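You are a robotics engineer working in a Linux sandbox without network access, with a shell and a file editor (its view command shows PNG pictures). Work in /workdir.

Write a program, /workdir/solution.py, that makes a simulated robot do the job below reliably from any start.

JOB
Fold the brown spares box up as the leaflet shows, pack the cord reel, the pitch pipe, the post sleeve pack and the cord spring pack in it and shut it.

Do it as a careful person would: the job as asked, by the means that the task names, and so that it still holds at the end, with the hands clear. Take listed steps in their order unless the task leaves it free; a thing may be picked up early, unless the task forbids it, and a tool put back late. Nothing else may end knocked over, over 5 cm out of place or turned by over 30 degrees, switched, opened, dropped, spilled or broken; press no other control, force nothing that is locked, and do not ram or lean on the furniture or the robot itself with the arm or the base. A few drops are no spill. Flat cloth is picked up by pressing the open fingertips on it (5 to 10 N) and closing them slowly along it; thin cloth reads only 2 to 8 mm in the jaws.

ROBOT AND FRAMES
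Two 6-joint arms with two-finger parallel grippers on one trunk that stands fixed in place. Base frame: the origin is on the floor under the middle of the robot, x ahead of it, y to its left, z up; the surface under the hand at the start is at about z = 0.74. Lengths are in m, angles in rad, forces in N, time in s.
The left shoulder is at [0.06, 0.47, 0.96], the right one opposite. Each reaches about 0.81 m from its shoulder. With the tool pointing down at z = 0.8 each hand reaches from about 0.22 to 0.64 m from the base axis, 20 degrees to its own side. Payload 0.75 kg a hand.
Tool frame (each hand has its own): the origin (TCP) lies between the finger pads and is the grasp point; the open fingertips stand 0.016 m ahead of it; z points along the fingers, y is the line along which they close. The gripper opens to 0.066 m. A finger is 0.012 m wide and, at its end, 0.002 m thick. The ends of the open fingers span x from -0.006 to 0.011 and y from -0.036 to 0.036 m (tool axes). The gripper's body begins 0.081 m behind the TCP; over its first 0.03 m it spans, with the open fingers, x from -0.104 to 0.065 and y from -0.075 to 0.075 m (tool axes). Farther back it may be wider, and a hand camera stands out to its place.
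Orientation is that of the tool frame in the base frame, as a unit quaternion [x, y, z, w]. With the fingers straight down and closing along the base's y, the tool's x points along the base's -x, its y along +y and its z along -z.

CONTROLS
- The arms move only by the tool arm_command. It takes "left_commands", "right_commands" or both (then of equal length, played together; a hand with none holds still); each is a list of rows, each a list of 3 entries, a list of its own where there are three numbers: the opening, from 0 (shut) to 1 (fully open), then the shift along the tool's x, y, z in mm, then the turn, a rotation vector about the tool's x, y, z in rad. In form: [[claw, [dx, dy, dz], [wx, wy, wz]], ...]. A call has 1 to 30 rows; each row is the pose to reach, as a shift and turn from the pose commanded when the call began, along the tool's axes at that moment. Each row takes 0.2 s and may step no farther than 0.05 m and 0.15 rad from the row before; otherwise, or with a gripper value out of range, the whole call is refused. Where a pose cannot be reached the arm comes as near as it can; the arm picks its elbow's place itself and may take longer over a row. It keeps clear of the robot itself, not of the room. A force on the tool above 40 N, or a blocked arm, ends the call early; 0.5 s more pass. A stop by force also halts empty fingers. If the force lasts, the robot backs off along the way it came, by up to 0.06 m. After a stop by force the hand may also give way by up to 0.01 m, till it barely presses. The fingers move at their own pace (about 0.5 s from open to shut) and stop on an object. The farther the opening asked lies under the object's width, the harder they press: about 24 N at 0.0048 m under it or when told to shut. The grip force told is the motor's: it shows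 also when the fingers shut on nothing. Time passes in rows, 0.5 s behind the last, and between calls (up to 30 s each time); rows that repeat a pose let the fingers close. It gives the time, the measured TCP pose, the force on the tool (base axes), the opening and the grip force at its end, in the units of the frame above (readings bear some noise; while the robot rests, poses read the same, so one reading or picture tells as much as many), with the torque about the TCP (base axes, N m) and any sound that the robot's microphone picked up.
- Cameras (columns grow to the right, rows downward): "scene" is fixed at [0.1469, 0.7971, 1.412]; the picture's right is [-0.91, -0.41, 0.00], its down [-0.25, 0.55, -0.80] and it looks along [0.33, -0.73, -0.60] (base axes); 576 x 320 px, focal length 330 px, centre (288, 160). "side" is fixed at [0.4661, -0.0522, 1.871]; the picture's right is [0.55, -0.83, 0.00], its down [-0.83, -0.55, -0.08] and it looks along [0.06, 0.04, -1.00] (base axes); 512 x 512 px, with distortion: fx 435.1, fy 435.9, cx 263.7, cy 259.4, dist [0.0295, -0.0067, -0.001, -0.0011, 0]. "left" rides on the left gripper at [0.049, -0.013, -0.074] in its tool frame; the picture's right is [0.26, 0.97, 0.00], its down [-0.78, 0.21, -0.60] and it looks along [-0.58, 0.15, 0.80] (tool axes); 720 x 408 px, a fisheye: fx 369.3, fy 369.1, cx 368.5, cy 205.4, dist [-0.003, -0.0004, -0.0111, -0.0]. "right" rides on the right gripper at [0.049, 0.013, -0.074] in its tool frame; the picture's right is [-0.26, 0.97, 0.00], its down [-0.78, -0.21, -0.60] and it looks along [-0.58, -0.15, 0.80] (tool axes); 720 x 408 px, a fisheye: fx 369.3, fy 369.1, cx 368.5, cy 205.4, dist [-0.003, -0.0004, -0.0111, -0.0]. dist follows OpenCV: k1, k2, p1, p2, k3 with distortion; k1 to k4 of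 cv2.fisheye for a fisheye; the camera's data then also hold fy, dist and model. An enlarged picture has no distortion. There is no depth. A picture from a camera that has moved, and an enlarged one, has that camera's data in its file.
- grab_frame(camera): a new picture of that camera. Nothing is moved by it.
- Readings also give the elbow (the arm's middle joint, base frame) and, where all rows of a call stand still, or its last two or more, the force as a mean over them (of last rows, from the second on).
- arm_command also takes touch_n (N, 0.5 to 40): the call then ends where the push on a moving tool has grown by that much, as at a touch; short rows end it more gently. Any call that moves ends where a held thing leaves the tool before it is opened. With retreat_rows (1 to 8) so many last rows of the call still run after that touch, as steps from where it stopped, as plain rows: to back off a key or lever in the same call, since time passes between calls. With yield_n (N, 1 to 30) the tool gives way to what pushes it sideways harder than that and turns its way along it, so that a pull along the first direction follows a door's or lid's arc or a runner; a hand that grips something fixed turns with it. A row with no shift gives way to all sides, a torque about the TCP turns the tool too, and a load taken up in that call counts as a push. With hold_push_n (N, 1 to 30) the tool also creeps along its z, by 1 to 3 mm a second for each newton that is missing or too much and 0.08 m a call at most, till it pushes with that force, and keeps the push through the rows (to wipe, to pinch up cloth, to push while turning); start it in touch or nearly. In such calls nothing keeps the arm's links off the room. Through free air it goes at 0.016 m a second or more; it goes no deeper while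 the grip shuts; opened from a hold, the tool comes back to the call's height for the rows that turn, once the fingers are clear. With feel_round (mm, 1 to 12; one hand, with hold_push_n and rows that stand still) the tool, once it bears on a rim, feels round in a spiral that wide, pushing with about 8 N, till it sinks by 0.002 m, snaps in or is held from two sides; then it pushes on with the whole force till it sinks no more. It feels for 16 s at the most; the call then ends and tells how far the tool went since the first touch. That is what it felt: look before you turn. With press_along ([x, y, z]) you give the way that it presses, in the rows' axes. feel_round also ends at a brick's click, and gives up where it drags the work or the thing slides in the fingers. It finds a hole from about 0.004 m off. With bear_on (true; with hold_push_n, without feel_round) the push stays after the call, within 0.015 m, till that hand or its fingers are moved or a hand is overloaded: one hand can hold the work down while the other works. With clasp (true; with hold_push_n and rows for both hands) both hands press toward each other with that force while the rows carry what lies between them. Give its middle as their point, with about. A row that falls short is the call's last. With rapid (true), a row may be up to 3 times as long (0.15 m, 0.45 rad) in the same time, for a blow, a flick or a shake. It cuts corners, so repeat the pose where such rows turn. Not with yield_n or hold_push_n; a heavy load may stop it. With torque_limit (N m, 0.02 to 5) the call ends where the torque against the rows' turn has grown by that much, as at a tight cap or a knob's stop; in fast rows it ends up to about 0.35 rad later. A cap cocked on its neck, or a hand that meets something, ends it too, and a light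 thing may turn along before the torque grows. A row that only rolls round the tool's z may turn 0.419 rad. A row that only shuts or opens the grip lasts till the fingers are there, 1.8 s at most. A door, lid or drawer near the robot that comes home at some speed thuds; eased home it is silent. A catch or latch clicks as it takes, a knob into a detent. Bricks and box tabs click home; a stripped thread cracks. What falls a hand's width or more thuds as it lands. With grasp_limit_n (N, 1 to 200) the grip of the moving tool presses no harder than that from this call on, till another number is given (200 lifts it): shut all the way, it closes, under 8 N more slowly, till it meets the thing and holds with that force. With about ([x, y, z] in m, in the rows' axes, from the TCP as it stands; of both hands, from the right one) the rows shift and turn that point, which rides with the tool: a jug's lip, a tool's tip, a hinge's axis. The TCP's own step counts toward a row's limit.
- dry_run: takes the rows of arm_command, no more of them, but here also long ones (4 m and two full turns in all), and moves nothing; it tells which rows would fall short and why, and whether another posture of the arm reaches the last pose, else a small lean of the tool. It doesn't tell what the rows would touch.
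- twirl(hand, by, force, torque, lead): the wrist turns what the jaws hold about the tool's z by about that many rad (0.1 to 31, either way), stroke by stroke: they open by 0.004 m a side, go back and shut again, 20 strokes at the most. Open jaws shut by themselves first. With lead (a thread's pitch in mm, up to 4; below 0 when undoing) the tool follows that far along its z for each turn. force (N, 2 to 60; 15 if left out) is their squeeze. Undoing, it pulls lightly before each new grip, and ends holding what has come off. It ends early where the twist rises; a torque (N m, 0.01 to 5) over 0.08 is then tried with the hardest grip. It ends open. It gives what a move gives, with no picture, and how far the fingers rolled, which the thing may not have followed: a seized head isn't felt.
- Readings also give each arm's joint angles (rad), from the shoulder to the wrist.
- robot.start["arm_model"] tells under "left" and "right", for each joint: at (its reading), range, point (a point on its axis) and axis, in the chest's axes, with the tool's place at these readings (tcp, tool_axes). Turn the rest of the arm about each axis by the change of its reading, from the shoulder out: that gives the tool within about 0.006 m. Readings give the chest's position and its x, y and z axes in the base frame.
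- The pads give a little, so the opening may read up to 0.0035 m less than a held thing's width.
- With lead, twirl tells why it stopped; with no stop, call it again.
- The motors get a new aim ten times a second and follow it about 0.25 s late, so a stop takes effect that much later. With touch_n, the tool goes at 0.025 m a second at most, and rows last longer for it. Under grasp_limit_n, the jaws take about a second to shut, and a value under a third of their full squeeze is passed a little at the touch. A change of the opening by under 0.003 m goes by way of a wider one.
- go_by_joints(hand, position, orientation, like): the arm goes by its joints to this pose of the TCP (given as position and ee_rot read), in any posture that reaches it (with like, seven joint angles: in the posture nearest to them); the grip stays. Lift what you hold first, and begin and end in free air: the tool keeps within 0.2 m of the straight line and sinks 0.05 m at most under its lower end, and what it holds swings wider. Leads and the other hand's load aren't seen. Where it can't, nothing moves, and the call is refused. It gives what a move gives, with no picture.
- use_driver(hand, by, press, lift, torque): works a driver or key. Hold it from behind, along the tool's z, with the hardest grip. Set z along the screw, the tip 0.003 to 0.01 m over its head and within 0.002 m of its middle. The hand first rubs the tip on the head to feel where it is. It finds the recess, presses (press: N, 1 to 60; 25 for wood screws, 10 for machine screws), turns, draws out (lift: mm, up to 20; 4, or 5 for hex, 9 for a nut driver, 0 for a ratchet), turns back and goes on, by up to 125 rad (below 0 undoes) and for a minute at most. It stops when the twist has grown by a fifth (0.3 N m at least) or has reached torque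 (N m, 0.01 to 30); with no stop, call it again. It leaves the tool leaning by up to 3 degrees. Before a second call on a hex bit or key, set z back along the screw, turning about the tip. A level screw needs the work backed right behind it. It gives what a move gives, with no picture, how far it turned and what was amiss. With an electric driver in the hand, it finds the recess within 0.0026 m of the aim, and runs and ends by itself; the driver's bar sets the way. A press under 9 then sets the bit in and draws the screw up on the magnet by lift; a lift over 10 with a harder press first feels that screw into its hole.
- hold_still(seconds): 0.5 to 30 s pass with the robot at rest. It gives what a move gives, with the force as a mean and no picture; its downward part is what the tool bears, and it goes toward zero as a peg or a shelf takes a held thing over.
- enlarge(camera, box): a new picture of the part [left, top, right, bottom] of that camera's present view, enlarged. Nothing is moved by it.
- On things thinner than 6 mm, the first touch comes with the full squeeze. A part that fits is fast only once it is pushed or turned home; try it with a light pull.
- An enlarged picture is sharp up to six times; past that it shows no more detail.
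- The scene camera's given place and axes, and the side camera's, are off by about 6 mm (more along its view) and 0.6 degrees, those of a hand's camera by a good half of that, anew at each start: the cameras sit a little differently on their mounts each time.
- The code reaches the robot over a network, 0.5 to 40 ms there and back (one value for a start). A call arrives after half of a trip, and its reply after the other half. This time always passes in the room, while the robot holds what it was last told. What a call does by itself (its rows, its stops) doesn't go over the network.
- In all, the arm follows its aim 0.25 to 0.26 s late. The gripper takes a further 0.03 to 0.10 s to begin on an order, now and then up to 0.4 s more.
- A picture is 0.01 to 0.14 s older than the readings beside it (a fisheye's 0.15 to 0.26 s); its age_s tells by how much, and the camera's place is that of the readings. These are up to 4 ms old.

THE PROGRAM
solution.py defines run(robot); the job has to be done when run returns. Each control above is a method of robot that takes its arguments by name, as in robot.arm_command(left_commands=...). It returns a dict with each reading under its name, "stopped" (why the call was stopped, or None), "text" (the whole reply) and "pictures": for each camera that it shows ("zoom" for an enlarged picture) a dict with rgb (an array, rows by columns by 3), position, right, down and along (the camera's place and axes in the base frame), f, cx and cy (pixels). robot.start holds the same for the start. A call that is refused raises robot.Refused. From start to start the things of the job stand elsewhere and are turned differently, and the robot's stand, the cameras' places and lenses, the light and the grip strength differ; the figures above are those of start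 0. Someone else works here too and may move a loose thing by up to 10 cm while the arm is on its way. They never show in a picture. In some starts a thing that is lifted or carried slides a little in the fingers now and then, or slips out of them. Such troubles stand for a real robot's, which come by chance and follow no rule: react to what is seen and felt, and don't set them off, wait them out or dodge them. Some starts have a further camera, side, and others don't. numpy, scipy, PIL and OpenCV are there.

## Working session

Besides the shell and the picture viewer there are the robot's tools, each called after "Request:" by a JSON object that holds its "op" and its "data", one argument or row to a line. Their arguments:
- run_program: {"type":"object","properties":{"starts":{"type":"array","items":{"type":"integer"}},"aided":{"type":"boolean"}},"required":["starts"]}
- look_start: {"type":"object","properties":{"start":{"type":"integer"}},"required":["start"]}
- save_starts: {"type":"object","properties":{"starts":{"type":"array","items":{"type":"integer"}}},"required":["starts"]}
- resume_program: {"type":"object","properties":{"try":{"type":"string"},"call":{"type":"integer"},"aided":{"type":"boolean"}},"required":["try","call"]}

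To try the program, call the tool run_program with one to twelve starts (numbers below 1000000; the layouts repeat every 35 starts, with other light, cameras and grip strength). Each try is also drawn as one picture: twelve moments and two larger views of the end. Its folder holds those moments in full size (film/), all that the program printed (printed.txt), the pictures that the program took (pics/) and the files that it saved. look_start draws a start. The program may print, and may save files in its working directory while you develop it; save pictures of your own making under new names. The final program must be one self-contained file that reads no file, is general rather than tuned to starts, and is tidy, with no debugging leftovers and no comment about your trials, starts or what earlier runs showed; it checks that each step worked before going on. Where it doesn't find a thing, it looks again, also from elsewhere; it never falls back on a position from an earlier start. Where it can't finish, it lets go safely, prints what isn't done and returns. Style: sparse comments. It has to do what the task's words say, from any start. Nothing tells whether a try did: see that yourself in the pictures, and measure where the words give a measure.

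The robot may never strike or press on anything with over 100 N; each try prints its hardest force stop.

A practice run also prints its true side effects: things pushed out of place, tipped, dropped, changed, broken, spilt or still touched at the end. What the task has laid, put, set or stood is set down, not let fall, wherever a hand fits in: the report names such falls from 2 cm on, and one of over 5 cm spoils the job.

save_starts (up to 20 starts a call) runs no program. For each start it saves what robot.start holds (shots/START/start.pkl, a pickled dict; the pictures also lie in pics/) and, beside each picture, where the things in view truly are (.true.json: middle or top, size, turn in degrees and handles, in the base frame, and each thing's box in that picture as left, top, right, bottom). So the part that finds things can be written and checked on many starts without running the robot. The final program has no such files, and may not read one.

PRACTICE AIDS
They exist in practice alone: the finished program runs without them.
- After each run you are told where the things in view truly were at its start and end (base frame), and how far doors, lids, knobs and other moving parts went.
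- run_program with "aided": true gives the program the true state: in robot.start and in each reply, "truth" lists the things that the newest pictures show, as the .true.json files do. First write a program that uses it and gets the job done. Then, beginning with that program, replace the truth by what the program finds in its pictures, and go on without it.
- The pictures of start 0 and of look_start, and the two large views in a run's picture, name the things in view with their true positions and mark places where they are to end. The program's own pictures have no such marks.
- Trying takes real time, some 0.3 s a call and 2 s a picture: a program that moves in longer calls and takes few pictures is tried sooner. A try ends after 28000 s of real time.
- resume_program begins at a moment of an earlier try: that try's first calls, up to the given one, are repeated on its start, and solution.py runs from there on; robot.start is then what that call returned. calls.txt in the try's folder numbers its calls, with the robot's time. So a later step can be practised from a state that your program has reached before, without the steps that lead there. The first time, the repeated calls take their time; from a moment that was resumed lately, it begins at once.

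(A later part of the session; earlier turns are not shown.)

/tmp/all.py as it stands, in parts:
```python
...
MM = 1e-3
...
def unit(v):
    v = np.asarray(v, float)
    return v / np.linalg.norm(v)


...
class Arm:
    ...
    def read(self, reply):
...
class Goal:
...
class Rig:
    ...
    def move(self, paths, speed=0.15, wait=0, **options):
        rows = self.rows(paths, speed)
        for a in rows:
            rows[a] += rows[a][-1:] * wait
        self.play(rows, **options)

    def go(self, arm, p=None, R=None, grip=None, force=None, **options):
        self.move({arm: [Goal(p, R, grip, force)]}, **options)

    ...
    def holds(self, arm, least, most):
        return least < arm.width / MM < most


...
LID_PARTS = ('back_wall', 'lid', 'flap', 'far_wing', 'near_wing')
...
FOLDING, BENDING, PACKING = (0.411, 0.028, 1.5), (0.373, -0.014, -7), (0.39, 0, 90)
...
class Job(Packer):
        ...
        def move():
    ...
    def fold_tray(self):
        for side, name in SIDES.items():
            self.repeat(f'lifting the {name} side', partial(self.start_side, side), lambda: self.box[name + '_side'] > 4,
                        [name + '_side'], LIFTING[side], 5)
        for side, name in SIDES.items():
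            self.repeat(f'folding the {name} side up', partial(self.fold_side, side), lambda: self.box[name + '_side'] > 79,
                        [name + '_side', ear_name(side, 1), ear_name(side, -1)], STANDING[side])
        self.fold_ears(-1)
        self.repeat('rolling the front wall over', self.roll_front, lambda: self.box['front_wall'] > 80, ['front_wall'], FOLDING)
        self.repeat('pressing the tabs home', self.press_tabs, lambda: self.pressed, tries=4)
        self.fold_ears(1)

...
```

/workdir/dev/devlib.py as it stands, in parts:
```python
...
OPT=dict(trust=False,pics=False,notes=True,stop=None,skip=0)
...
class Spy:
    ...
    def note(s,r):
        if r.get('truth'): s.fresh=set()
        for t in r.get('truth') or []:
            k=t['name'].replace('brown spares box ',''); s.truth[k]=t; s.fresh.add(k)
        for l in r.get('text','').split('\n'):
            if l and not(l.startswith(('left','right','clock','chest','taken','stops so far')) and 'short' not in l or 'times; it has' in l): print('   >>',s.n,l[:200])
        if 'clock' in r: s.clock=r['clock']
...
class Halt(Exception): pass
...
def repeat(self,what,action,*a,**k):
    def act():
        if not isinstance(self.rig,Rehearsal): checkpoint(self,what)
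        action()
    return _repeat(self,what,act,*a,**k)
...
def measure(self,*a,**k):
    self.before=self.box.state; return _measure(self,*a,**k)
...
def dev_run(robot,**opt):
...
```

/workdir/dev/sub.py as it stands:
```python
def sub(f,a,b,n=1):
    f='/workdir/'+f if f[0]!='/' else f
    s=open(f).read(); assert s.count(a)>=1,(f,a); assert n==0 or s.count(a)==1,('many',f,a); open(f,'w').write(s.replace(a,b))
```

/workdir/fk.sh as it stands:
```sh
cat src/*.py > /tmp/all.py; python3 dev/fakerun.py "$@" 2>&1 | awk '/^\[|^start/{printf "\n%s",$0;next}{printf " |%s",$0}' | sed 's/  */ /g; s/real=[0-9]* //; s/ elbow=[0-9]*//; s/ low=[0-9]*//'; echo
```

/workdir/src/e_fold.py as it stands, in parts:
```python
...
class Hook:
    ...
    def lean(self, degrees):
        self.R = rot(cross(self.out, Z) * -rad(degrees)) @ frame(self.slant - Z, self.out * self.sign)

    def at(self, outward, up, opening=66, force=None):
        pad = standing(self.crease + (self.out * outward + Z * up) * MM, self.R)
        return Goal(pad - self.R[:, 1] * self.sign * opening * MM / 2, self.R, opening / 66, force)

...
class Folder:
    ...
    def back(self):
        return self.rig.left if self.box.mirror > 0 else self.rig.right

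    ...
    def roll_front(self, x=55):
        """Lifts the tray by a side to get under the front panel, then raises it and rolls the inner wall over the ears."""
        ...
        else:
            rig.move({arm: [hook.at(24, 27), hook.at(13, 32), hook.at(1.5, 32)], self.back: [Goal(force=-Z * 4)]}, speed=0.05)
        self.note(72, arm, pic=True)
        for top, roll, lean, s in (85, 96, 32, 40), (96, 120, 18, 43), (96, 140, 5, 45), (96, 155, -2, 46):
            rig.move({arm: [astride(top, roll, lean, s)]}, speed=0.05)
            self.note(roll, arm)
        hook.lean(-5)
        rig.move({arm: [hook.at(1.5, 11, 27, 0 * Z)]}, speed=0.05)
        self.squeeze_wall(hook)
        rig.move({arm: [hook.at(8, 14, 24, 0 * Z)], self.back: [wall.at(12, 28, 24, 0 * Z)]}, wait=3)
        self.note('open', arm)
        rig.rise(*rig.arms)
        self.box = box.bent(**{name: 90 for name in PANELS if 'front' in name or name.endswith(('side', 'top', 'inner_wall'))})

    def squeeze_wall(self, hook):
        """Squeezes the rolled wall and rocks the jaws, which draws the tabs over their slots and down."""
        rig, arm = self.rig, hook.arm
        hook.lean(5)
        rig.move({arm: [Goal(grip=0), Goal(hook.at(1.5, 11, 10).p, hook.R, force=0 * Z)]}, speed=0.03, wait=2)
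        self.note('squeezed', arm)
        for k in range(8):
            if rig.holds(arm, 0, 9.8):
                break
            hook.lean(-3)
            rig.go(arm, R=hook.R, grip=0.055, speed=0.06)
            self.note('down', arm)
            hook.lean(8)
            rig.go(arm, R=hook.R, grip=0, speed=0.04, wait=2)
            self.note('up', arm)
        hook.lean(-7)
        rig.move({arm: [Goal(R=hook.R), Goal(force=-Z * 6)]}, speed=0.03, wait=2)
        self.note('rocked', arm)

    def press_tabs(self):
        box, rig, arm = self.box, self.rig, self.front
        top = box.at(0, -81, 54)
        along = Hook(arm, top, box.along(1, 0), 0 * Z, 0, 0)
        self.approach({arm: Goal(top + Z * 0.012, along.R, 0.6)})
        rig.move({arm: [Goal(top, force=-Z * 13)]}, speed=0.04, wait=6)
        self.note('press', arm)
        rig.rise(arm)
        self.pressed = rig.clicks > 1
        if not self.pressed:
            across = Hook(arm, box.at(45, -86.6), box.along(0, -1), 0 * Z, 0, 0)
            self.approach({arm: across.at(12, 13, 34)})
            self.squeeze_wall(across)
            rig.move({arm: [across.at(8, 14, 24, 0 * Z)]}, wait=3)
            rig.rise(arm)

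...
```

```bash
cd /workdir; cut -c1-200 runs/091_start12/log.txt
```

```text
resumed /workdir/runs/088_start12/state_0253.pkl
    [261] near: misfit 0.001 shift [4.4 0.4 0.7] 66
    [265] under: p [56.0 -189.0 8.0] err [1.0 -2.1 -0.6] F [-7.0 -4.0 4.0] w 0.0 N 14 FRONT=0 WT=-0 IW=-0 FS=81 FBE=-28 d[10.2 -2.2 -0.7]
    [268] 17: p [57.0 -92.0 83.0] err [1.5 -1.7 0.7] F [-7.0 -7.0 4.0] w 39.7 N 0 FRONT=88 WT=8 IW=7 NS=87 FS=91 FBE=-28 d[11.2 -3.2 -0.7]
    [270] 72: p [57.0 -65.0 57.0] err [2.1 2.2 7.9] F [-8.0 -4.0 7.0] w 60.5 N 2 FRONT=90 WT=45 IW=14 NS=87 FS=91 FBE=-28 d[11.2 -4.2 -0.7]
    [272] 96: p [57.0 -63.0 37.0] err [1.6 0.5 0.5] F [-7.0 -4.0 6.0] w 57.0 N 2 FRONT=89 WT=82 IW=13 FS=91 FBE=-28 d[11.2 -4.2 -0.7]
    [274] 120: p [54.0 -63.0 24.0] err [-0.6 1.8 -0.2] F [-8.0 -5.0 6.0] w 49.0 N 1 FRONT=88 WT=97 IW=24 FS=91 FBE=-28 d[11.2 -4.2 -0.7]
    [276] 140: p [54.0 -66.0 17.0] err [-1.3 3.2 0.7] F [-9.0 -8.0 4.0] w 39.0 N 1 FRONT=88 WT=97 IW=41 FS=91 FBE=-28 d[11.2 -3.2 -0.7]
   >> 277 stopped in row 2 (left hand): the held thing left the tool; the commanded pose is now the measured one
    [279] 155: p [51.0 -73.0 10.0] err [-3.6 0.4 -1.4] F [-9.0 -9.0 2.0] w 28.8 N 2 FRONT=89 WT=97 IW=59 FS=91 FBE=-28 d[9.2 -1.2 -0.7]
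    [282] squeezed: p [53.0 -82.0 12.0] err [-2.5 1.0 0.9] F [6.0 7.0 -6.0] w 9.0 N 15 FRONT=90 WT=70 IW=110 FS=91 FBE=-28 d[9.2 -1.2 -0.7]
   >> 283 heard: click, click
    [284] rocked: p [54.0 -84.0 11.0] err [-0.9 -1.0 -0.5] F [-10.0 -12.0 8.0] w 9.6 N 16 FRONT=90 WT=80 IW=101 FS=91 FBE=-28 d[10.2 0.8 -2.0]
    [286] open: p [53.0 -84.0 9.0] err [-1.8 -1.7 -3.9] F [-3.0 -3.0 0.0] w 23.7 N 0 FRONT=90 WT=80 IW=99 FS=91 FBE=-28 d[10.2 0.8 -2.0]
  [292] t=403 fit [424.5 36.7 182.0] err [-6.5 0.7 1.2] FRONT=88(90) WT=90(80) IW=90(99) n=702/806 mis=0.002
halted t=403 real=495
```

```bash
cd /workdir
cat > solution.py <<'E'
import sys; sys.path.insert(0,'/workdir/dev')
from devlib import *
def first(job):
    OPT['show']=('front_wall','wall_top','inner_wall')
    old=job.squeeze_wall
    def weak(hook):
        if not isinstance(job.rig,Rehearsal): job.rig.go(hook.arm,grasp_limit_n=10)
        old(hook)
    job.squeeze_wall=weak
    job.roll_front(); job.measure(['front_wall']); raise Halt()
def run(robot): dev_run(robot,trust=False,pics=True,notes=True,show=LID_PARTS[:3],first=first)
E
```

```text
(no output)
```

Request:
{"op": "resume_program", "data": {
  "try": "088_start12",
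  "call": 253,
  "aided": true
}}

```text
start 12: the program ran to its end; ended at 425 s after 71 calls; force stops 0; side effects: none; picture: runs/092_start12/film.png
truly, at the start (base frame, m): brown spares box middle [0.439, 0.038, 0.741], turned 166.0 degrees; cord reel middle [0.382, 0.407, 0.751], turned -105.0 degrees; brown spares box inside top [0.439, 0.036, 0.743], turned 166.0 degrees; pitch pipe middle [0.544, 0.291, 0.749], turned -113.0 degrees; post sleeve pack middle [0.504, -0.437, 0.75], turned 99.0 degrees; cord spring pack middle [0.59, -0.206, 0.749], turned 25.0 degrees; brown spares box right front ear middle [0.349, 0.177, 0.741], turned to -0.0 degrees (shut 90.0, open 0.0); brown spares box front wall middle [0.467, 0.147, 0.741], turned to -0.0 degrees (shut 90.0, open 0.0); brown spares box wall top middle [0.474, 0.175, 0.741], turned to -0.0 degrees (shut 90.0, open 0.0); brown spares box inner wall middle [0.481, 0.202, 0.741], turned to -0.0 degrees (shut 90.0, open 0.0); brown spares box right side middle [0.321, 0.068, 0.741], turned to 0.0 degrees (shut 90.0, open 0.0); brown spares box left front ear middle [0.585, 0.117, 0.741], turned to -0.0 degrees (shut 90.0, open 0.0); brown spares box right back ear middle [0.294, -0.04, 0.741], turned to 0.0 degrees (shut 90.0, open 0.0); brown spares box right lid wing middle [0.276, -0.15, 0.741], turned to 0.0 degrees (shut 90.0, open 0.0); brown spares box left side middle [0.558, 0.008, 0.741], turned to 0.0 degrees (shut 90.0, open 0.0); brown spares box back wall middle [0.412, -0.071, 0.741], turned to -0.0 degrees (shut 90.0, open 0.0)
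truly, at the end (base frame, m): brown spares box middle [0.432, 0.047, 0.741], turned -179.0 degrees; cord reel middle [0.382, 0.407, 0.751], turned -105.0 degrees; brown spares box inside top [0.432, 0.046, 0.743], turned -179.0 degrees; pitch pipe middle [0.544, 0.291, 0.749], turned -113.0 degrees; post sleeve pack middle [0.504, -0.437, 0.75], turned 99.0 degrees; cord spring pack middle [0.569, -0.327, 0.749], turned 14.0 degrees; brown spares box inner wall middle [0.43, 0.143, 0.802], turned to 37.3 degrees (shut 90.0, open 0.0); brown spares box wall top middle [0.429, 0.165, 0.785], turned to 55.9 degrees (shut 90.0, open 0.0); brown spares box front wall middle [0.43, 0.15, 0.762], turned to 51.4 degrees (shut 90.0, open 0.0); brown spares box right front ear middle [0.363, 0.13, 0.767], turned to 89.3 degrees (shut 90.0, open 0.0); brown spares box left front ear middle [0.498, 0.132, 0.768], turned to 89.2 degrees (shut 90.0, open 0.0); brown spares box right back ear middle [0.323, -0.063, 0.767], turned to -30.5 degrees (shut 90.0, open 0.0); brown spares box lid middle [0.436, -0.172, 0.742], turned to -0.0 degrees (shut 90.0, open 0.0); brown spares box left back ear middle [0.544, -0.059, 0.767], turned to -27.8 degrees (shut 90.0, open 0.0); brown spares box back wall middle [0.434, -0.065, 0.742], turned to 0.0 degrees (shut 90.0, open 0.0); brown spares box right side middle [0.335, 0.045, 0.767], turned to 89.9 degrees (shut 90.0, open 0.0)
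truly, parts that move: brown spares box right front ear turns from 90 (shut) to 0 (open) degrees: -0 at the start, -0 to 91.7 on the way, 89.3 at the end; brown spares box front wall turns from 90 (shut) to 0 (open) degrees: -0 at the start, -0 to 90.5 on the way, 51.4 at the end; brown spares box wall top turns from 90 (shut) to 0 (open) degrees: -0 at the start, -0 to 98.2 on the way, 55.9 at the end; brown spares box inner wall turns from 90 (shut) to 0 (open) degrees: -0 at the start, -0 to 65.6 on the way, 37.3 at the end; brown spares box right side turns from 90 (shut) to 0 (open) degrees: 0 at the start, 0 to 90 on the way, 89.9 at the end; brown spares box left front ear turns from 90 (shut) to 0 (open) degrees: -0 at the start, -0 to 96.2 on the way, 89.2 at the end; brown spares box right back ear turns from 90 (shut) to 0 (open) degrees: 0 at the start, -30.6 to 0 on the way, -30.5 at the end; brown spares box right lid wing turns from 90 (shut) to 0 (open) degrees: 0 at the start, 0 to 0 on the way, 0 at the end
halted
```

```bash
cd /workdir; cut -c1-200 runs/092_start12/log.txt | tail -n +8
```

```text
    [276] 140: p [55.0 -66.0 17.0] err [-0.4 2.5 0.3] F [-8.0 -6.0 4.0] w 39.0 N 1 FRONT=90 WT=98 IW=40 FS=91 FBE=-28 d[10.2 -3.2 -0.7]
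    [278] 155: p [54.0 -71.0 13.0] err [-0.7 2.9 1.8] F [-8.0 -7.0 5.0] w 29.4 N 0 FRONT=90 WT=98 IW=55 FS=91 FBE=-28 d[10.2 -3.2 -0.7]
    [282] squeezed: p [53.0 -76.0 13.0] err [-1.9 6.7 1.5] F [10.0 12.0 -6.0] w 22.7 N 10 FRONT=89 WT=96 IW=64 FS=91 FBE=-28 d[8.2 -0.2 -0.7]
    [284] down: p [54.0 -78.0 15.0] err [-0.6 4.7 3.7] F [-10.0 -7.0 3.0] w 23.0 N 11 FRONT=89 WT=96 IW=64 FS=91 FBE=-28 d[8.2 1.8 -1.4]
    [286] up: p [54.0 -79.0 16.0] err [-0.7 4.6 4.5] F [10.0 11.0 -3.0] w 21.4 N 9 FRONT=89 WT=96 IW=64 FS=91 FBE=-28 d[8.2 1.8 -1.4]
    [288] down: p [55.0 -79.0 18.0] err [-0.1 3.7 6.1] F [-13.0 -10.0 7.0] w 22.1 N 10 FRONT=89 WT=96 IW=64 FS=91 FBE=-28 d[8.2 2.8 -2.1]
    [290] up: p [56.0 -79.0 18.0] err [0.5 4.2 6.9] F [8.0 9.0 1.0] w 20.8 N 9 FRONT=89 WT=96 IW=64 FS=91 FBE=-28 d[8.2 2.8 -2.1]
    [292] down: p [55.0 -79.0 19.0] err [0.5 3.8 7.7] F [-12.0 -10.0 8.0] w 21.1 N 10 FRONT=89 WT=96 IW=64 FS=91 FBE=-28 d[8.2 2.8 -2.1]
    [294] up: p [56.0 -79.0 19.0] err [1.0 4.1 7.3] F [8.0 9.0 1.0] w 20.5 N 9 FRONT=89 WT=96 IW=64 FS=91 FBE=-28 d[9.2 2.8 -1.7]
    [296] down: p [56.0 -79.0 19.0] err [1.1 3.7 7.7] F [-13.0 -10.0 8.0] w 21.4 N 11 FRONT=89 WT=96 IW=64 FS=91 FBE=-28 d[9.2 2.8 -2.1]
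    [298] up: p [57.0 -79.0 19.0] err [1.6 3.9 7.5] F [8.0 9.0 0.0] w 20.5 N 9 FRONT=89 WT=95 IW=65 FS=91 FBE=-28 d[9.2 2.8 -2.1]
    [300] down: p [56.0 -79.0 19.0] err [1.5 3.8 7.4] F [-10.0 -10.0 9.0] w 21.4 N 10 FRONT=89 WT=96 IW=65 FS=91 FBE=-28 d[9.2 2.8 -2.1]
    [302] up: p [57.0 -79.0 19.0] err [2.2 4.0 7.6] F [8.0 9.0 2.0] w 20.2 N 8 FRONT=89 WT=95 IW=65 FS=91 FBE=-28 d[9.2 2.8 -2.1]
    [304] down: p [57.0 -79.0 19.0] err [2.0 3.9 7.3] F [-11.0 -11.0 8.0] w 21.4 N 11 FRONT=89 WT=95 IW=65 FS=91 FBE=-28 d[9.2 2.8 -2.1]
    [306] up: p [57.0 -79.0 19.0] err [2.1 4.1 7.8] F [7.0 7.0 -2.0] w 20.2 N 9 FRONT=89 WT=95 IW=65 FS=91 FBE=-28 d[9.2 2.8 -2.1]
    [308] down: p [56.0 -79.0 19.0] err [1.5 3.9 7.8] F [-11.0 -10.0 8.0] w 20.8 N 11 FRONT=89 WT=95 IW=65 FS=91 FBE=-28 d[9.2 1.8 -2.0]
    [310] up: p [57.0 -79.0 20.0] err [2.1 4.1 8.3] F [6.0 7.0 -1.0] w 19.8 N 10 FRONT=89 WT=95 IW=65 FS=91 FBE=-28 d[9.2 1.8 -2.0]
    [312] down: p [56.0 -79.0 20.0] err [1.5 3.9 8.4] F [-10.0 -8.0 8.0] w 20.8 N 11 FRONT=89 WT=95 IW=65 FS=90 FBE=-28 d[9.2 1.8 -2.0]
    [314] up: p [57.0 -79.0 20.0] err [2.1 4.2 8.8] F [9.0 9.0 1.0] w 19.8 N 9 FRONT=89 WT=95 IW=66 FS=91 FBE=-28 d[9.2 1.8 -2.0]
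    [316] rocked: p [57.0 -79.0 20.0] err [1.8 3.7 8.5] F [-7.0 -7.0 16.0] w 21.8 N 11 FRONT=89 WT=95 IW=66 FS=91 FBE=-28 d[8.2 1.8 -1.4]
    [318] open: p [54.0 -82.0 12.0] err [-0.7 1.0 -0.9] F [-3.0 -4.0 1.0] w 26.6 N 8 FRONT=89 WT=95 IW=64 FS=90 FBE=-28 d[8.2 5.8 -1.4]
  [324] t=425 fit [425.2 48.0 182.2] err [-6.8 1.0 1.4] FRONT=50(51) WT=90(56) IW=90(37) n=582/649 mis=0.002
halted t=425 real=151
```

```bash
cd /workdir; python3 - <<'E'
import sys; sys.path.insert(0,'dev')
from sub import sub
s=open('src/e_fold.py').read()
a=s.index("    def squeeze_wall"); b=s.index("    def press_tabs")
s=s[:a]+'''    def squeeze_wall(self, hook, pulls=()):
        """Squeezes the rolled wall and rocks the jaws, which draws the tabs over their slots and down.

        Where the grip is too weak for that, the arm adds a pull against the other hand."""
        rig, arm = self.rig, hook.arm
        hook.lean(5)
        rig.move({arm: [Goal(grip=0), Goal(hook.at(1.5, 11, 10).p, hook.R, force=0 * Z)]}, speed=0.03, wait=4)
        self.note('squeezed', arm)
        for pull in pulls:
            if rig.holds(arm, 0, 10):
                break
            width, pull = arm.width / MM, unit((arm.aim[0] - self.back.aim[0]) * [1, 1, 0]) * pull
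            hook.lean(-5)
            rig.move({arm: [Goal(grip=(width + 3.5) / 66), hook.at(3, 9, width + 3.5, 0 * Z)], self.back: [Goal(), Goal(force=-Z * 4)]}, speed=0.05)
            self.note('again', arm)
            rig.move({arm: [Goal(grip=0)]}, wait=1)
            hook.lean(8)
            rig.move({arm: [Goal(force=pull), Goal(hook.at(1.5, 9, 10).p, hook.R)], self.back: [Goal(force=-pull - Z * 4)]}, speed=0.04, wait=4)
            self.note('pulled', arm)
            self.note('holder', self.back, None)
        hook.lean(-7)
        eased = {self.back: [Goal(force=-Z * 4)]} if pulls else {}
        rig.move({arm: [Goal(R=hook.R, force=0 * Z), Goal(force=-Z * 6)], **eased}, speed=0.03, wait=2)
        self.note('rocked', arm)

'''+s[b:]
s=s.replace("self.squeeze_wall(hook)\n","self.squeeze_wall(hook, (8, 12, 16, 16))\n")
open('src/e_fold.py','w').write(s)
E
sed -i 's/def weak(hook):/def weak(hook,*a):/; s/old(hook)/old(hook,*a)/' solution.py;  ./fk.sh 11 | tail -1 | cut -c1-200
```

```text
[382] t=815 END
```

Request:
{"op": "resume_program", "data": {
  "try": "088_start12",
  "call": 253,
  "aided": true
}}

```text
start 12: the program ran to its end; ended at 424 s after 59 calls; force stops 0; side effects: none; picture: runs/093_start12/film.png
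truly, at the start (base frame, m): brown spares box middle [0.439, 0.038, 0.741], turned 166.0 degrees; cord reel middle [0.382, 0.407, 0.751], turned -105.0 degrees; brown spares box inside top [0.439, 0.036, 0.743], turned 166.0 degrees; pitch pipe middle [0.544, 0.291, 0.749], turned -113.0 degrees; post sleeve pack middle [0.504, -0.437, 0.75], turned 99.0 degrees; cord spring pack middle [0.59, -0.206, 0.749], turned 25.0 degrees; brown spares box right front ear middle [0.349, 0.177, 0.741], turned to -0.0 degrees (shut 90.0, open 0.0); brown spares box front wall middle [0.467, 0.147, 0.741], turned to -0.0 degrees (shut 90.0, open 0.0); brown spares box wall top middle [0.474, 0.175, 0.741], turned to -0.0 degrees (shut 90.0, open 0.0); brown spares box inner wall middle [0.481, 0.202, 0.741], turned to -0.0 degrees (shut 90.0, open 0.0); brown spares box right side middle [0.321, 0.068, 0.741], turned to 0.0 degrees (shut 90.0, open 0.0); brown spares box left front ear middle [0.585, 0.117, 0.741], turned to -0.0 degrees (shut 90.0, open 0.0); brown spares box right back ear middle [0.294, -0.04, 0.741], turned to 0.0 degrees (shut 90.0, open 0.0); brown spares box right lid wing middle [0.276, -0.15, 0.741], turned to 0.0 degrees (shut 90.0, open 0.0); brown spares box left side middle [0.558, 0.008, 0.741], turned to 0.0 degrees (shut 90.0, open 0.0); brown spares box back wall middle [0.412, -0.071, 0.741], turned to -0.0 degrees (shut 90.0, open 0.0)
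truly, at the end (base frame, m): brown spares box middle [0.429, 0.038, 0.741], turned -180.0 degrees; cord reel middle [0.382, 0.407, 0.751], turned -105.0 degrees; brown spares box inside top [0.429, 0.036, 0.743], turned -180.0 degrees; pitch pipe middle [0.544, 0.291, 0.749], turned -113.0 degrees; post sleeve pack middle [0.504, -0.437, 0.75], turned 99.0 degrees; cord spring pack middle [0.569, -0.327, 0.749], turned 14.0 degrees; brown spares box wall top middle [0.428, 0.121, 0.793], turned to 80.1 degrees (shut 90.0, open 0.0); brown spares box front wall middle [0.428, 0.125, 0.767], turned to 89.5 degrees (shut 90.0, open 0.0); brown spares box inner wall middle [0.428, 0.118, 0.769], turned to 99.0 degrees (shut 90.0, open 0.0); brown spares box right front ear middle [0.361, 0.121, 0.767], turned to 89.6 degrees (shut 90.0, open 0.0); brown spares box left front ear middle [0.496, 0.122, 0.768], turned to 89.6 degrees (shut 90.0, open 0.0); brown spares box right back ear middle [0.319, -0.071, 0.767], turned to -30.5 degrees (shut 90.0, open 0.0); brown spares box left back ear middle [0.54, -0.07, 0.767], turned to -27.9 degrees (shut 90.0, open 0.0); brown spares box lid middle [0.431, -0.181, 0.742], turned to -0.0 degrees (shut 90.0, open 0.0); brown spares box back wall middle [0.43, -0.074, 0.742], turned to 0.0 degrees (shut 90.0, open 0.0); brown spares box right side middle [0.333, 0.037, 0.767], turned to 90.2 degrees (shut 90.0, open 0.0)
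truly, parts that move: brown spares box right front ear turns from 90 (shut) to 0 (open) degrees: -0 at the start, -0 to 92.1 on the way, 89.6 at the end; brown spares box front wall turns from 90 (shut) to 0 (open) degrees: -0 at the start, -0 to 90.5 on the way, 89.5 at the end; brown spares box wall top turns from 90 (shut) to 0 (open) degrees: -0 at the start, -0 to 97.7 on the way, 80.1 at the end; brown spares box inner wall turns from 90 (shut) to 0 (open) degrees: -0 at the start, -0 to 108.8 on the way, 99 at the end; brown spares box right side turns from 90 (shut) to 0 (open) degrees: 0 at the start, 0 to 90.3 on the way, 90.2 at the end; brown spares box left front ear turns from 90 (shut) to 0 (open) degrees: -0 at the start, -0 to 92.1 on the way, 89.6 at the end; brown spares box right back ear turns from 90 (shut) to 0 (open) degrees: 0 at the start, -30.6 to 0 on the way, -30.5 at the end; brown spares box right lid wing turns from 90 (shut) to 0 (open) degrees: 0 at the start, 0 to 0 on the way, 0 at the end
halted
```

```bash
cd /workdir; cut -c1-200 runs/093_start12/log.txt | tail -n +8
```

```text
    [275] 140: p [56.0 -66.0 18.0] err [0.7 3.0 1.3] F [-8.0 -6.0 5.0] w 38.1 N 0 FRONT=90 WT=98 IW=40 FS=90 FBE=-28 d[10.2 -3.2 -0.7]
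   >> 276 stopped in row 2 (left hand): the held thing left the tool; the commanded pose is now the measured one
    [278] 155: p [54.0 -72.0 11.0] err [-0.7 1.9 -0.6] F [-7.0 -6.0 2.0] w 29.8 N 1 FRONT=89 WT=97 IW=58 FS=90 FBE=-28 d[10.2 -2.2 -0.7]
    [282] squeezed: p [51.0 -77.0 13.0] err [-3.6 6.5 1.6] F [9.0 12.0 -6.0] w 23.0 N 9 FRONT=89 WT=96 IW=63 FS=90 FBE=-28 d[8.2 -0.2 -0.7]
    [284] again: p [58.0 -76.0 12.0] err [2.6 0.3 4.4] F [-5.0 -8.0 9.0] w 24.6 N 16 FRONT=89 WT=96 IW=64 FS=91 FBE=-28 d[9.2 -0.2 -1.2]
    [287] pulled: p [49.0 -80.0 13.0] err [-5.8 3.3 2.8] F [13.0 20.0 -5.0] w 22.7 N 9 FRONT=89 WT=93 IW=68 FS=90 FBE=-28 d[2.2 1.8 0.6]
    [287] holder: p [95.0 31.0 32.0] err [-3.2 -4.4 -0.1] F [-14.0 -7.0 6.0] w 2.2 N 20 
    [289] again: p [55.0 -78.0 11.0] err [-0.1 -1.6 2.9] F [-13.0 -13.0 5.0] w 26.9 N 2 FRONT=90 WT=94 IW=65 FS=90 FBE=-28 d[7.2 3.8 -2.1]
    [292] pulled: p [49.0 -84.0 11.0] err [-6.2 -0.8 1.4] F [16.0 24.0 -5.0] w 19.2 N 8 FRONT=89 WT=73 IW=99 FBE=-28 d[4.2 -0.2 0.6]
    [292] holder: p [98.0 32.0 31.0] err [0.1 -2.6 -0.6] F [-3.0 -15.0 8.0] w 2.6 N 20 
    [294] again: p [55.0 -77.0 9.0] err [-0.1 0.9 1.0] F [-10.0 -10.0 2.0] w 22.4 N 0 FRONT=89 WT=71 IW=102 FS=89 FBE=-28 d[9.2 -0.2 -1.4]
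    [297] pulled: p [47.0 -86.0 8.0] err [-7.7 -3.3 -1.6] F [18.0 30.0 -6.0] w 14.1 N 11 FRONT=90 WT=71 IW=109 FBE=-28 d[4.2 -0.2 0.6]
    [297] holder: p [98.0 32.0 31.0] err [-0.1 -2.8 -0.5] F [3.0 -24.0 10.0] w 2.6 N 20 
    [299] again: p [54.0 -81.0 9.0] err [-0.8 -0.3 1.0] F [-10.0 -10.0 2.0] w 17.6 N 0 FRONT=90 WT=78 IW=101 FS=89 FBE=-28 d[9.2 1.8 -2.1]
    [302] pulled: p [46.0 -86.0 9.0] err [-8.8 -3.2 -0.6] F [17.0 31.0 1.0] w 9.9 N 12 FRONT=90 WT=80 IW=100 FS=89 FBE=-28 d[3.2 1.8 -0.1]
    [302] holder: p [96.0 31.0 31.0] err [-2.0 -4.3 -0.5] F [-6.0 -20.0 8.0] w 2.2 N 20 
   >> 303 heard: click, click
    [304] rocked: p [55.0 -86.0 9.0] err [-0.2 -2.5 -1.1] F [-10.0 -12.0 10.0] w 9.6 N 11 FRONT=90 WT=80 IW=100 FS=89 FBE=-28 d[8.2 2.8 -2.2]
    [306] open: p [55.0 -83.0 13.0] err [0.2 -0.6 0.7] F [6.0 5.0 -4.0] w 23.7 N 0 FRONT=90 WT=80 IW=99 FS=89 FBE=-28 d[8.2 2.8 -2.2]
  [312] t=424 fit [422.9 38.6 181.4] err [-6.1 0.6 1.0] FRONT=88(90) WT=90(80) IW=90(99) n=697/801 mis=0.002
halted t=424 real=154
```

```bash
cd /workdir
cat > solution.py <<'E'
import sys; sys.path.insert(0,'/workdir/dev')
from devlib import *
def first(job):
    OPT['show']=('front_wall','wall_top','inner_wall'); OPT['pics']=False
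    job.squeeze_wall=lambda hook,*a: job.rig.go(hook.arm,grip=0.3,wait=10)
    job.roll_front(); job.measure(['front_wall']); del job.squeeze_wall; OPT['pics']=True
    job.repeat('rolling the front wall over', job.roll_front, lambda: job.box['front_wall'] > 80, ['front_wall'], FOLDING); raise Halt()
def run(robot): dev_run(robot,trust=False,pics=True,notes=True,show=LID_PARTS[:3],first=first)
E
```

```text
(no output)
```

Request:
{"op": "resume_program", "data": {
  "try": "088_start12",
  "call": 253,
  "aided": true
}}

```text
start 12: the program ran to its end; ended at 438 s after 60 calls; force stops 0; side effects: none; picture: runs/094_start12/film.png
truly, at the start (base frame, m): brown spares box middle [0.439, 0.038, 0.741], turned 166.0 degrees; cord reel middle [0.382, 0.407, 0.751], turned -105.0 degrees; brown spares box inside top [0.439, 0.036, 0.743], turned 166.0 degrees; pitch pipe middle [0.544, 0.291, 0.749], turned -113.0 degrees; post sleeve pack middle [0.504, -0.437, 0.75], turned 99.0 degrees; cord spring pack middle [0.59, -0.206, 0.749], turned 25.0 degrees; brown spares box right front ear middle [0.349, 0.177, 0.741], turned to -0.0 degrees (shut 90.0, open 0.0); brown spares box front wall middle [0.467, 0.147, 0.741], turned to -0.0 degrees (shut 90.0, open 0.0); brown spares box wall top middle [0.474, 0.175, 0.741], turned to -0.0 degrees (shut 90.0, open 0.0); brown spares box inner wall middle [0.481, 0.202, 0.741], turned to -0.0 degrees (shut 90.0, open 0.0); brown spares box right side middle [0.321, 0.068, 0.741], turned to 0.0 degrees (shut 90.0, open 0.0); brown spares box left front ear middle [0.585, 0.117, 0.741], turned to -0.0 degrees (shut 90.0, open 0.0); brown spares box right back ear middle [0.294, -0.04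, 0.741], turned to 0.0 degrees (shut 90.0, open 0.0); brown spares box right lid wing middle [0.276, -0.15, 0.741], turned to 0.0 degrees (shut 90.0, open 0.0); brown spares box left side middle [0.558, 0.008, 0.741], turned to 0.0 degrees (shut 90.0, open 0.0); brown spares box back wall middle [0.412, -0.071, 0.741], turned to -0.0 degrees (shut 90.0, open 0.0)
truly, at the end (base frame, m): brown spares box middle [0.432, 0.049, 0.741], turned -179.0 degrees; cord reel middle [0.382, 0.407, 0.751], turned -105.0 degrees; brown spares box inside top [0.432, 0.047, 0.743], turned -179.0 degrees; pitch pipe middle [0.544, 0.291, 0.749], turned -113.0 degrees; post sleeve pack middle [0.504, -0.437, 0.75], turned 99.0 degrees; cord spring pack middle [0.569, -0.327, 0.749], turned 14.0 degrees; brown spares box wall top middle [0.43, 0.133, 0.794], turned to 69.7 degrees (shut 90.0, open 0.0); brown spares box inner wall middle [0.43, 0.129, 0.77], turned to 108.7 degrees (shut 90.0, open 0.0); brown spares box front wall middle [0.43, 0.136, 0.767], turned to 89.8 degrees (shut 90.0, open 0.0); brown spares box right front ear middle [0.363, 0.131, 0.767], turned to 89.6 degrees (shut 90.0, open 0.0); brown spares box left front ear middle [0.498, 0.134, 0.767], turned to 89.6 degrees (shut 90.0, open 0.0); brown spares box right back ear middle [0.323, -0.061, 0.767], turned to -30.5 degrees (shut 90.0, open 0.0); brown spares box left back ear middle [0.544, -0.057, 0.767], turned to -27.8 degrees (shut 90.0, open 0.0); brown spares box lid middle [0.436, -0.17, 0.742], turned to -0.1 degrees (shut 90.0, open 0.0); brown spares box back wall middle [0.434, -0.063, 0.742], turned to 0.0 degrees (shut 90.0, open 0.0); brown spares box right side middle [0.335, 0.047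, 0.767], turned to 89.8 degrees (shut 90.0, open 0.0)
truly, parts that move: brown spares box right front ear turns from 90 (shut) to 0 (open) degrees: -0 at the start, -0 to 91.7 on the way, 89.6 at the end; brown spares box front wall turns from 90 (shut) to 0 (open) degrees: -0 at the start, -0 to 90.5 on the way, 89.8 at the end; brown spares box wall top turns from 90 (shut) to 0 (open) degrees: -0 at the start, -0 to 98.1 on the way, 69.7 at the end; brown spares box inner wall turns from 90 (shut) to 0 (open) degrees: -0 at the start, -0 to 109.7 on the way, 108.7 at the end; brown spares box right side turns from 90 (shut) to 0 (open) degrees: 0 at the start, 0 to 90 on the way, 89.8 at the end; brown spares box left front ear turns from 90 (shut) to 0 (open) degrees: -0 at the start, -0 to 95.8 on the way, 89.6 at the end; brown spares box right back ear turns from 90 (shut) to 0 (open) degrees: 0 at the start, -30.6 to 0 on the way, -30.5 at the end; brown spares box right lid wing turns from 90 (shut) to 0 (open) degrees: 0 at the start, 0 to 0 on the way, 0 at the end
halted
```

```bash
cd /workdir; cut -c1-200 runs/094_start12/log.txt | tail -n +10
```

```text
   >> 272 stopped in row 1 (left hand): the held thing left the tool; the commanded pose is now the measured one
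    [275] open: p [52.0 -82.0 9.0] err [-2.9 0.3 -4.6] F [10.0 12.0 -5.0] w 26.2 N 8 
  [281] t=402 fit [426.4 49.8 182.1] err [-6.6 0.8 1.2] FRONT=50(51) WT=90(55) IW=90(39) n=565/642 mis=0.002
[281] t=402 real=87 rolling the front wall over
    [289] near: misfit 0.001 shift [6.1 0.4 -0.7] 17
    [292] 72: p [58.0 -68.0 59.0] err [2.8 -3.6 2.1] F [-9.0 -8.0 5.0] w 65.9 N 0 FRONT=82 WT=55 IW=39 FBE=-28 d[4.6 -0.8 -0.8]
    [294] 96: p [56.0 -67.0 35.0] err [1.3 -2.8 -1.7] F [-8.0 -7.0 2.0] w 57.0 N 0 FRONT=78 WT=66 IW=44 FBE=-28 d[4.6 -0.8 -0.8]
    [296] 120: p [56.0 -66.0 25.0] err [0.6 -1.3 0.8] F [-8.0 -8.0 4.0] w 49.0 N 0 FRONT=82 WT=70 IW=56 FBE=-28 d[4.6 -0.8 -0.8]
    [298] 140: p [54.0 -69.0 17.0] err [-1.2 -0.2 0.4] F [-9.0 -7.0 3.0] w 38.4 N 1 FRONT=87 WT=82 IW=60 FBE=-28 d[4.6 -1.8 -0.7]
    [300] 155: p [54.0 -73.0 12.0] err [-0.6 0.2 1.1] F [-9.0 -9.0 3.0] w 28.2 N 1 FRONT=89 WT=92 IW=64 FBE=-28 d[5.6 -1.8 -0.7]
    [303] squeezed: p [55.0 -81.0 15.0] err [-0.3 2.0 3.1] F [4.0 6.0 -6.0] w 9.9 N 20 FRONT=90 WT=70 IW=109 FBE=-28 d[5.6 -1.8 -0.7]
    [305] rocked: p [55.0 -83.0 14.0] err [0.5 0.2 2.9] F [1.0 -0.0 12.0] w 9.3 N 18 FRONT=90 WT=70 IW=110 FBE=-28 d[5.6 -0.8 -1.4]
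    [307] open: p [53.0 -83.0 10.0] err [-1.7 -0.7 -2.8] F [-6.0 -5.0 -1.0] w 24.3 N 0 FRONT=90 WT=70 IW=109 FBE=-28 d[5.6 -0.8 -1.4]
  [313] t=438 fit [425.4 49.6 182.0] err [-6.6 0.6 1.2] FRONT=88(90) WT=90(70) IW=90(109) n=712/810 mis=0.002
halted t=438 real=162
```

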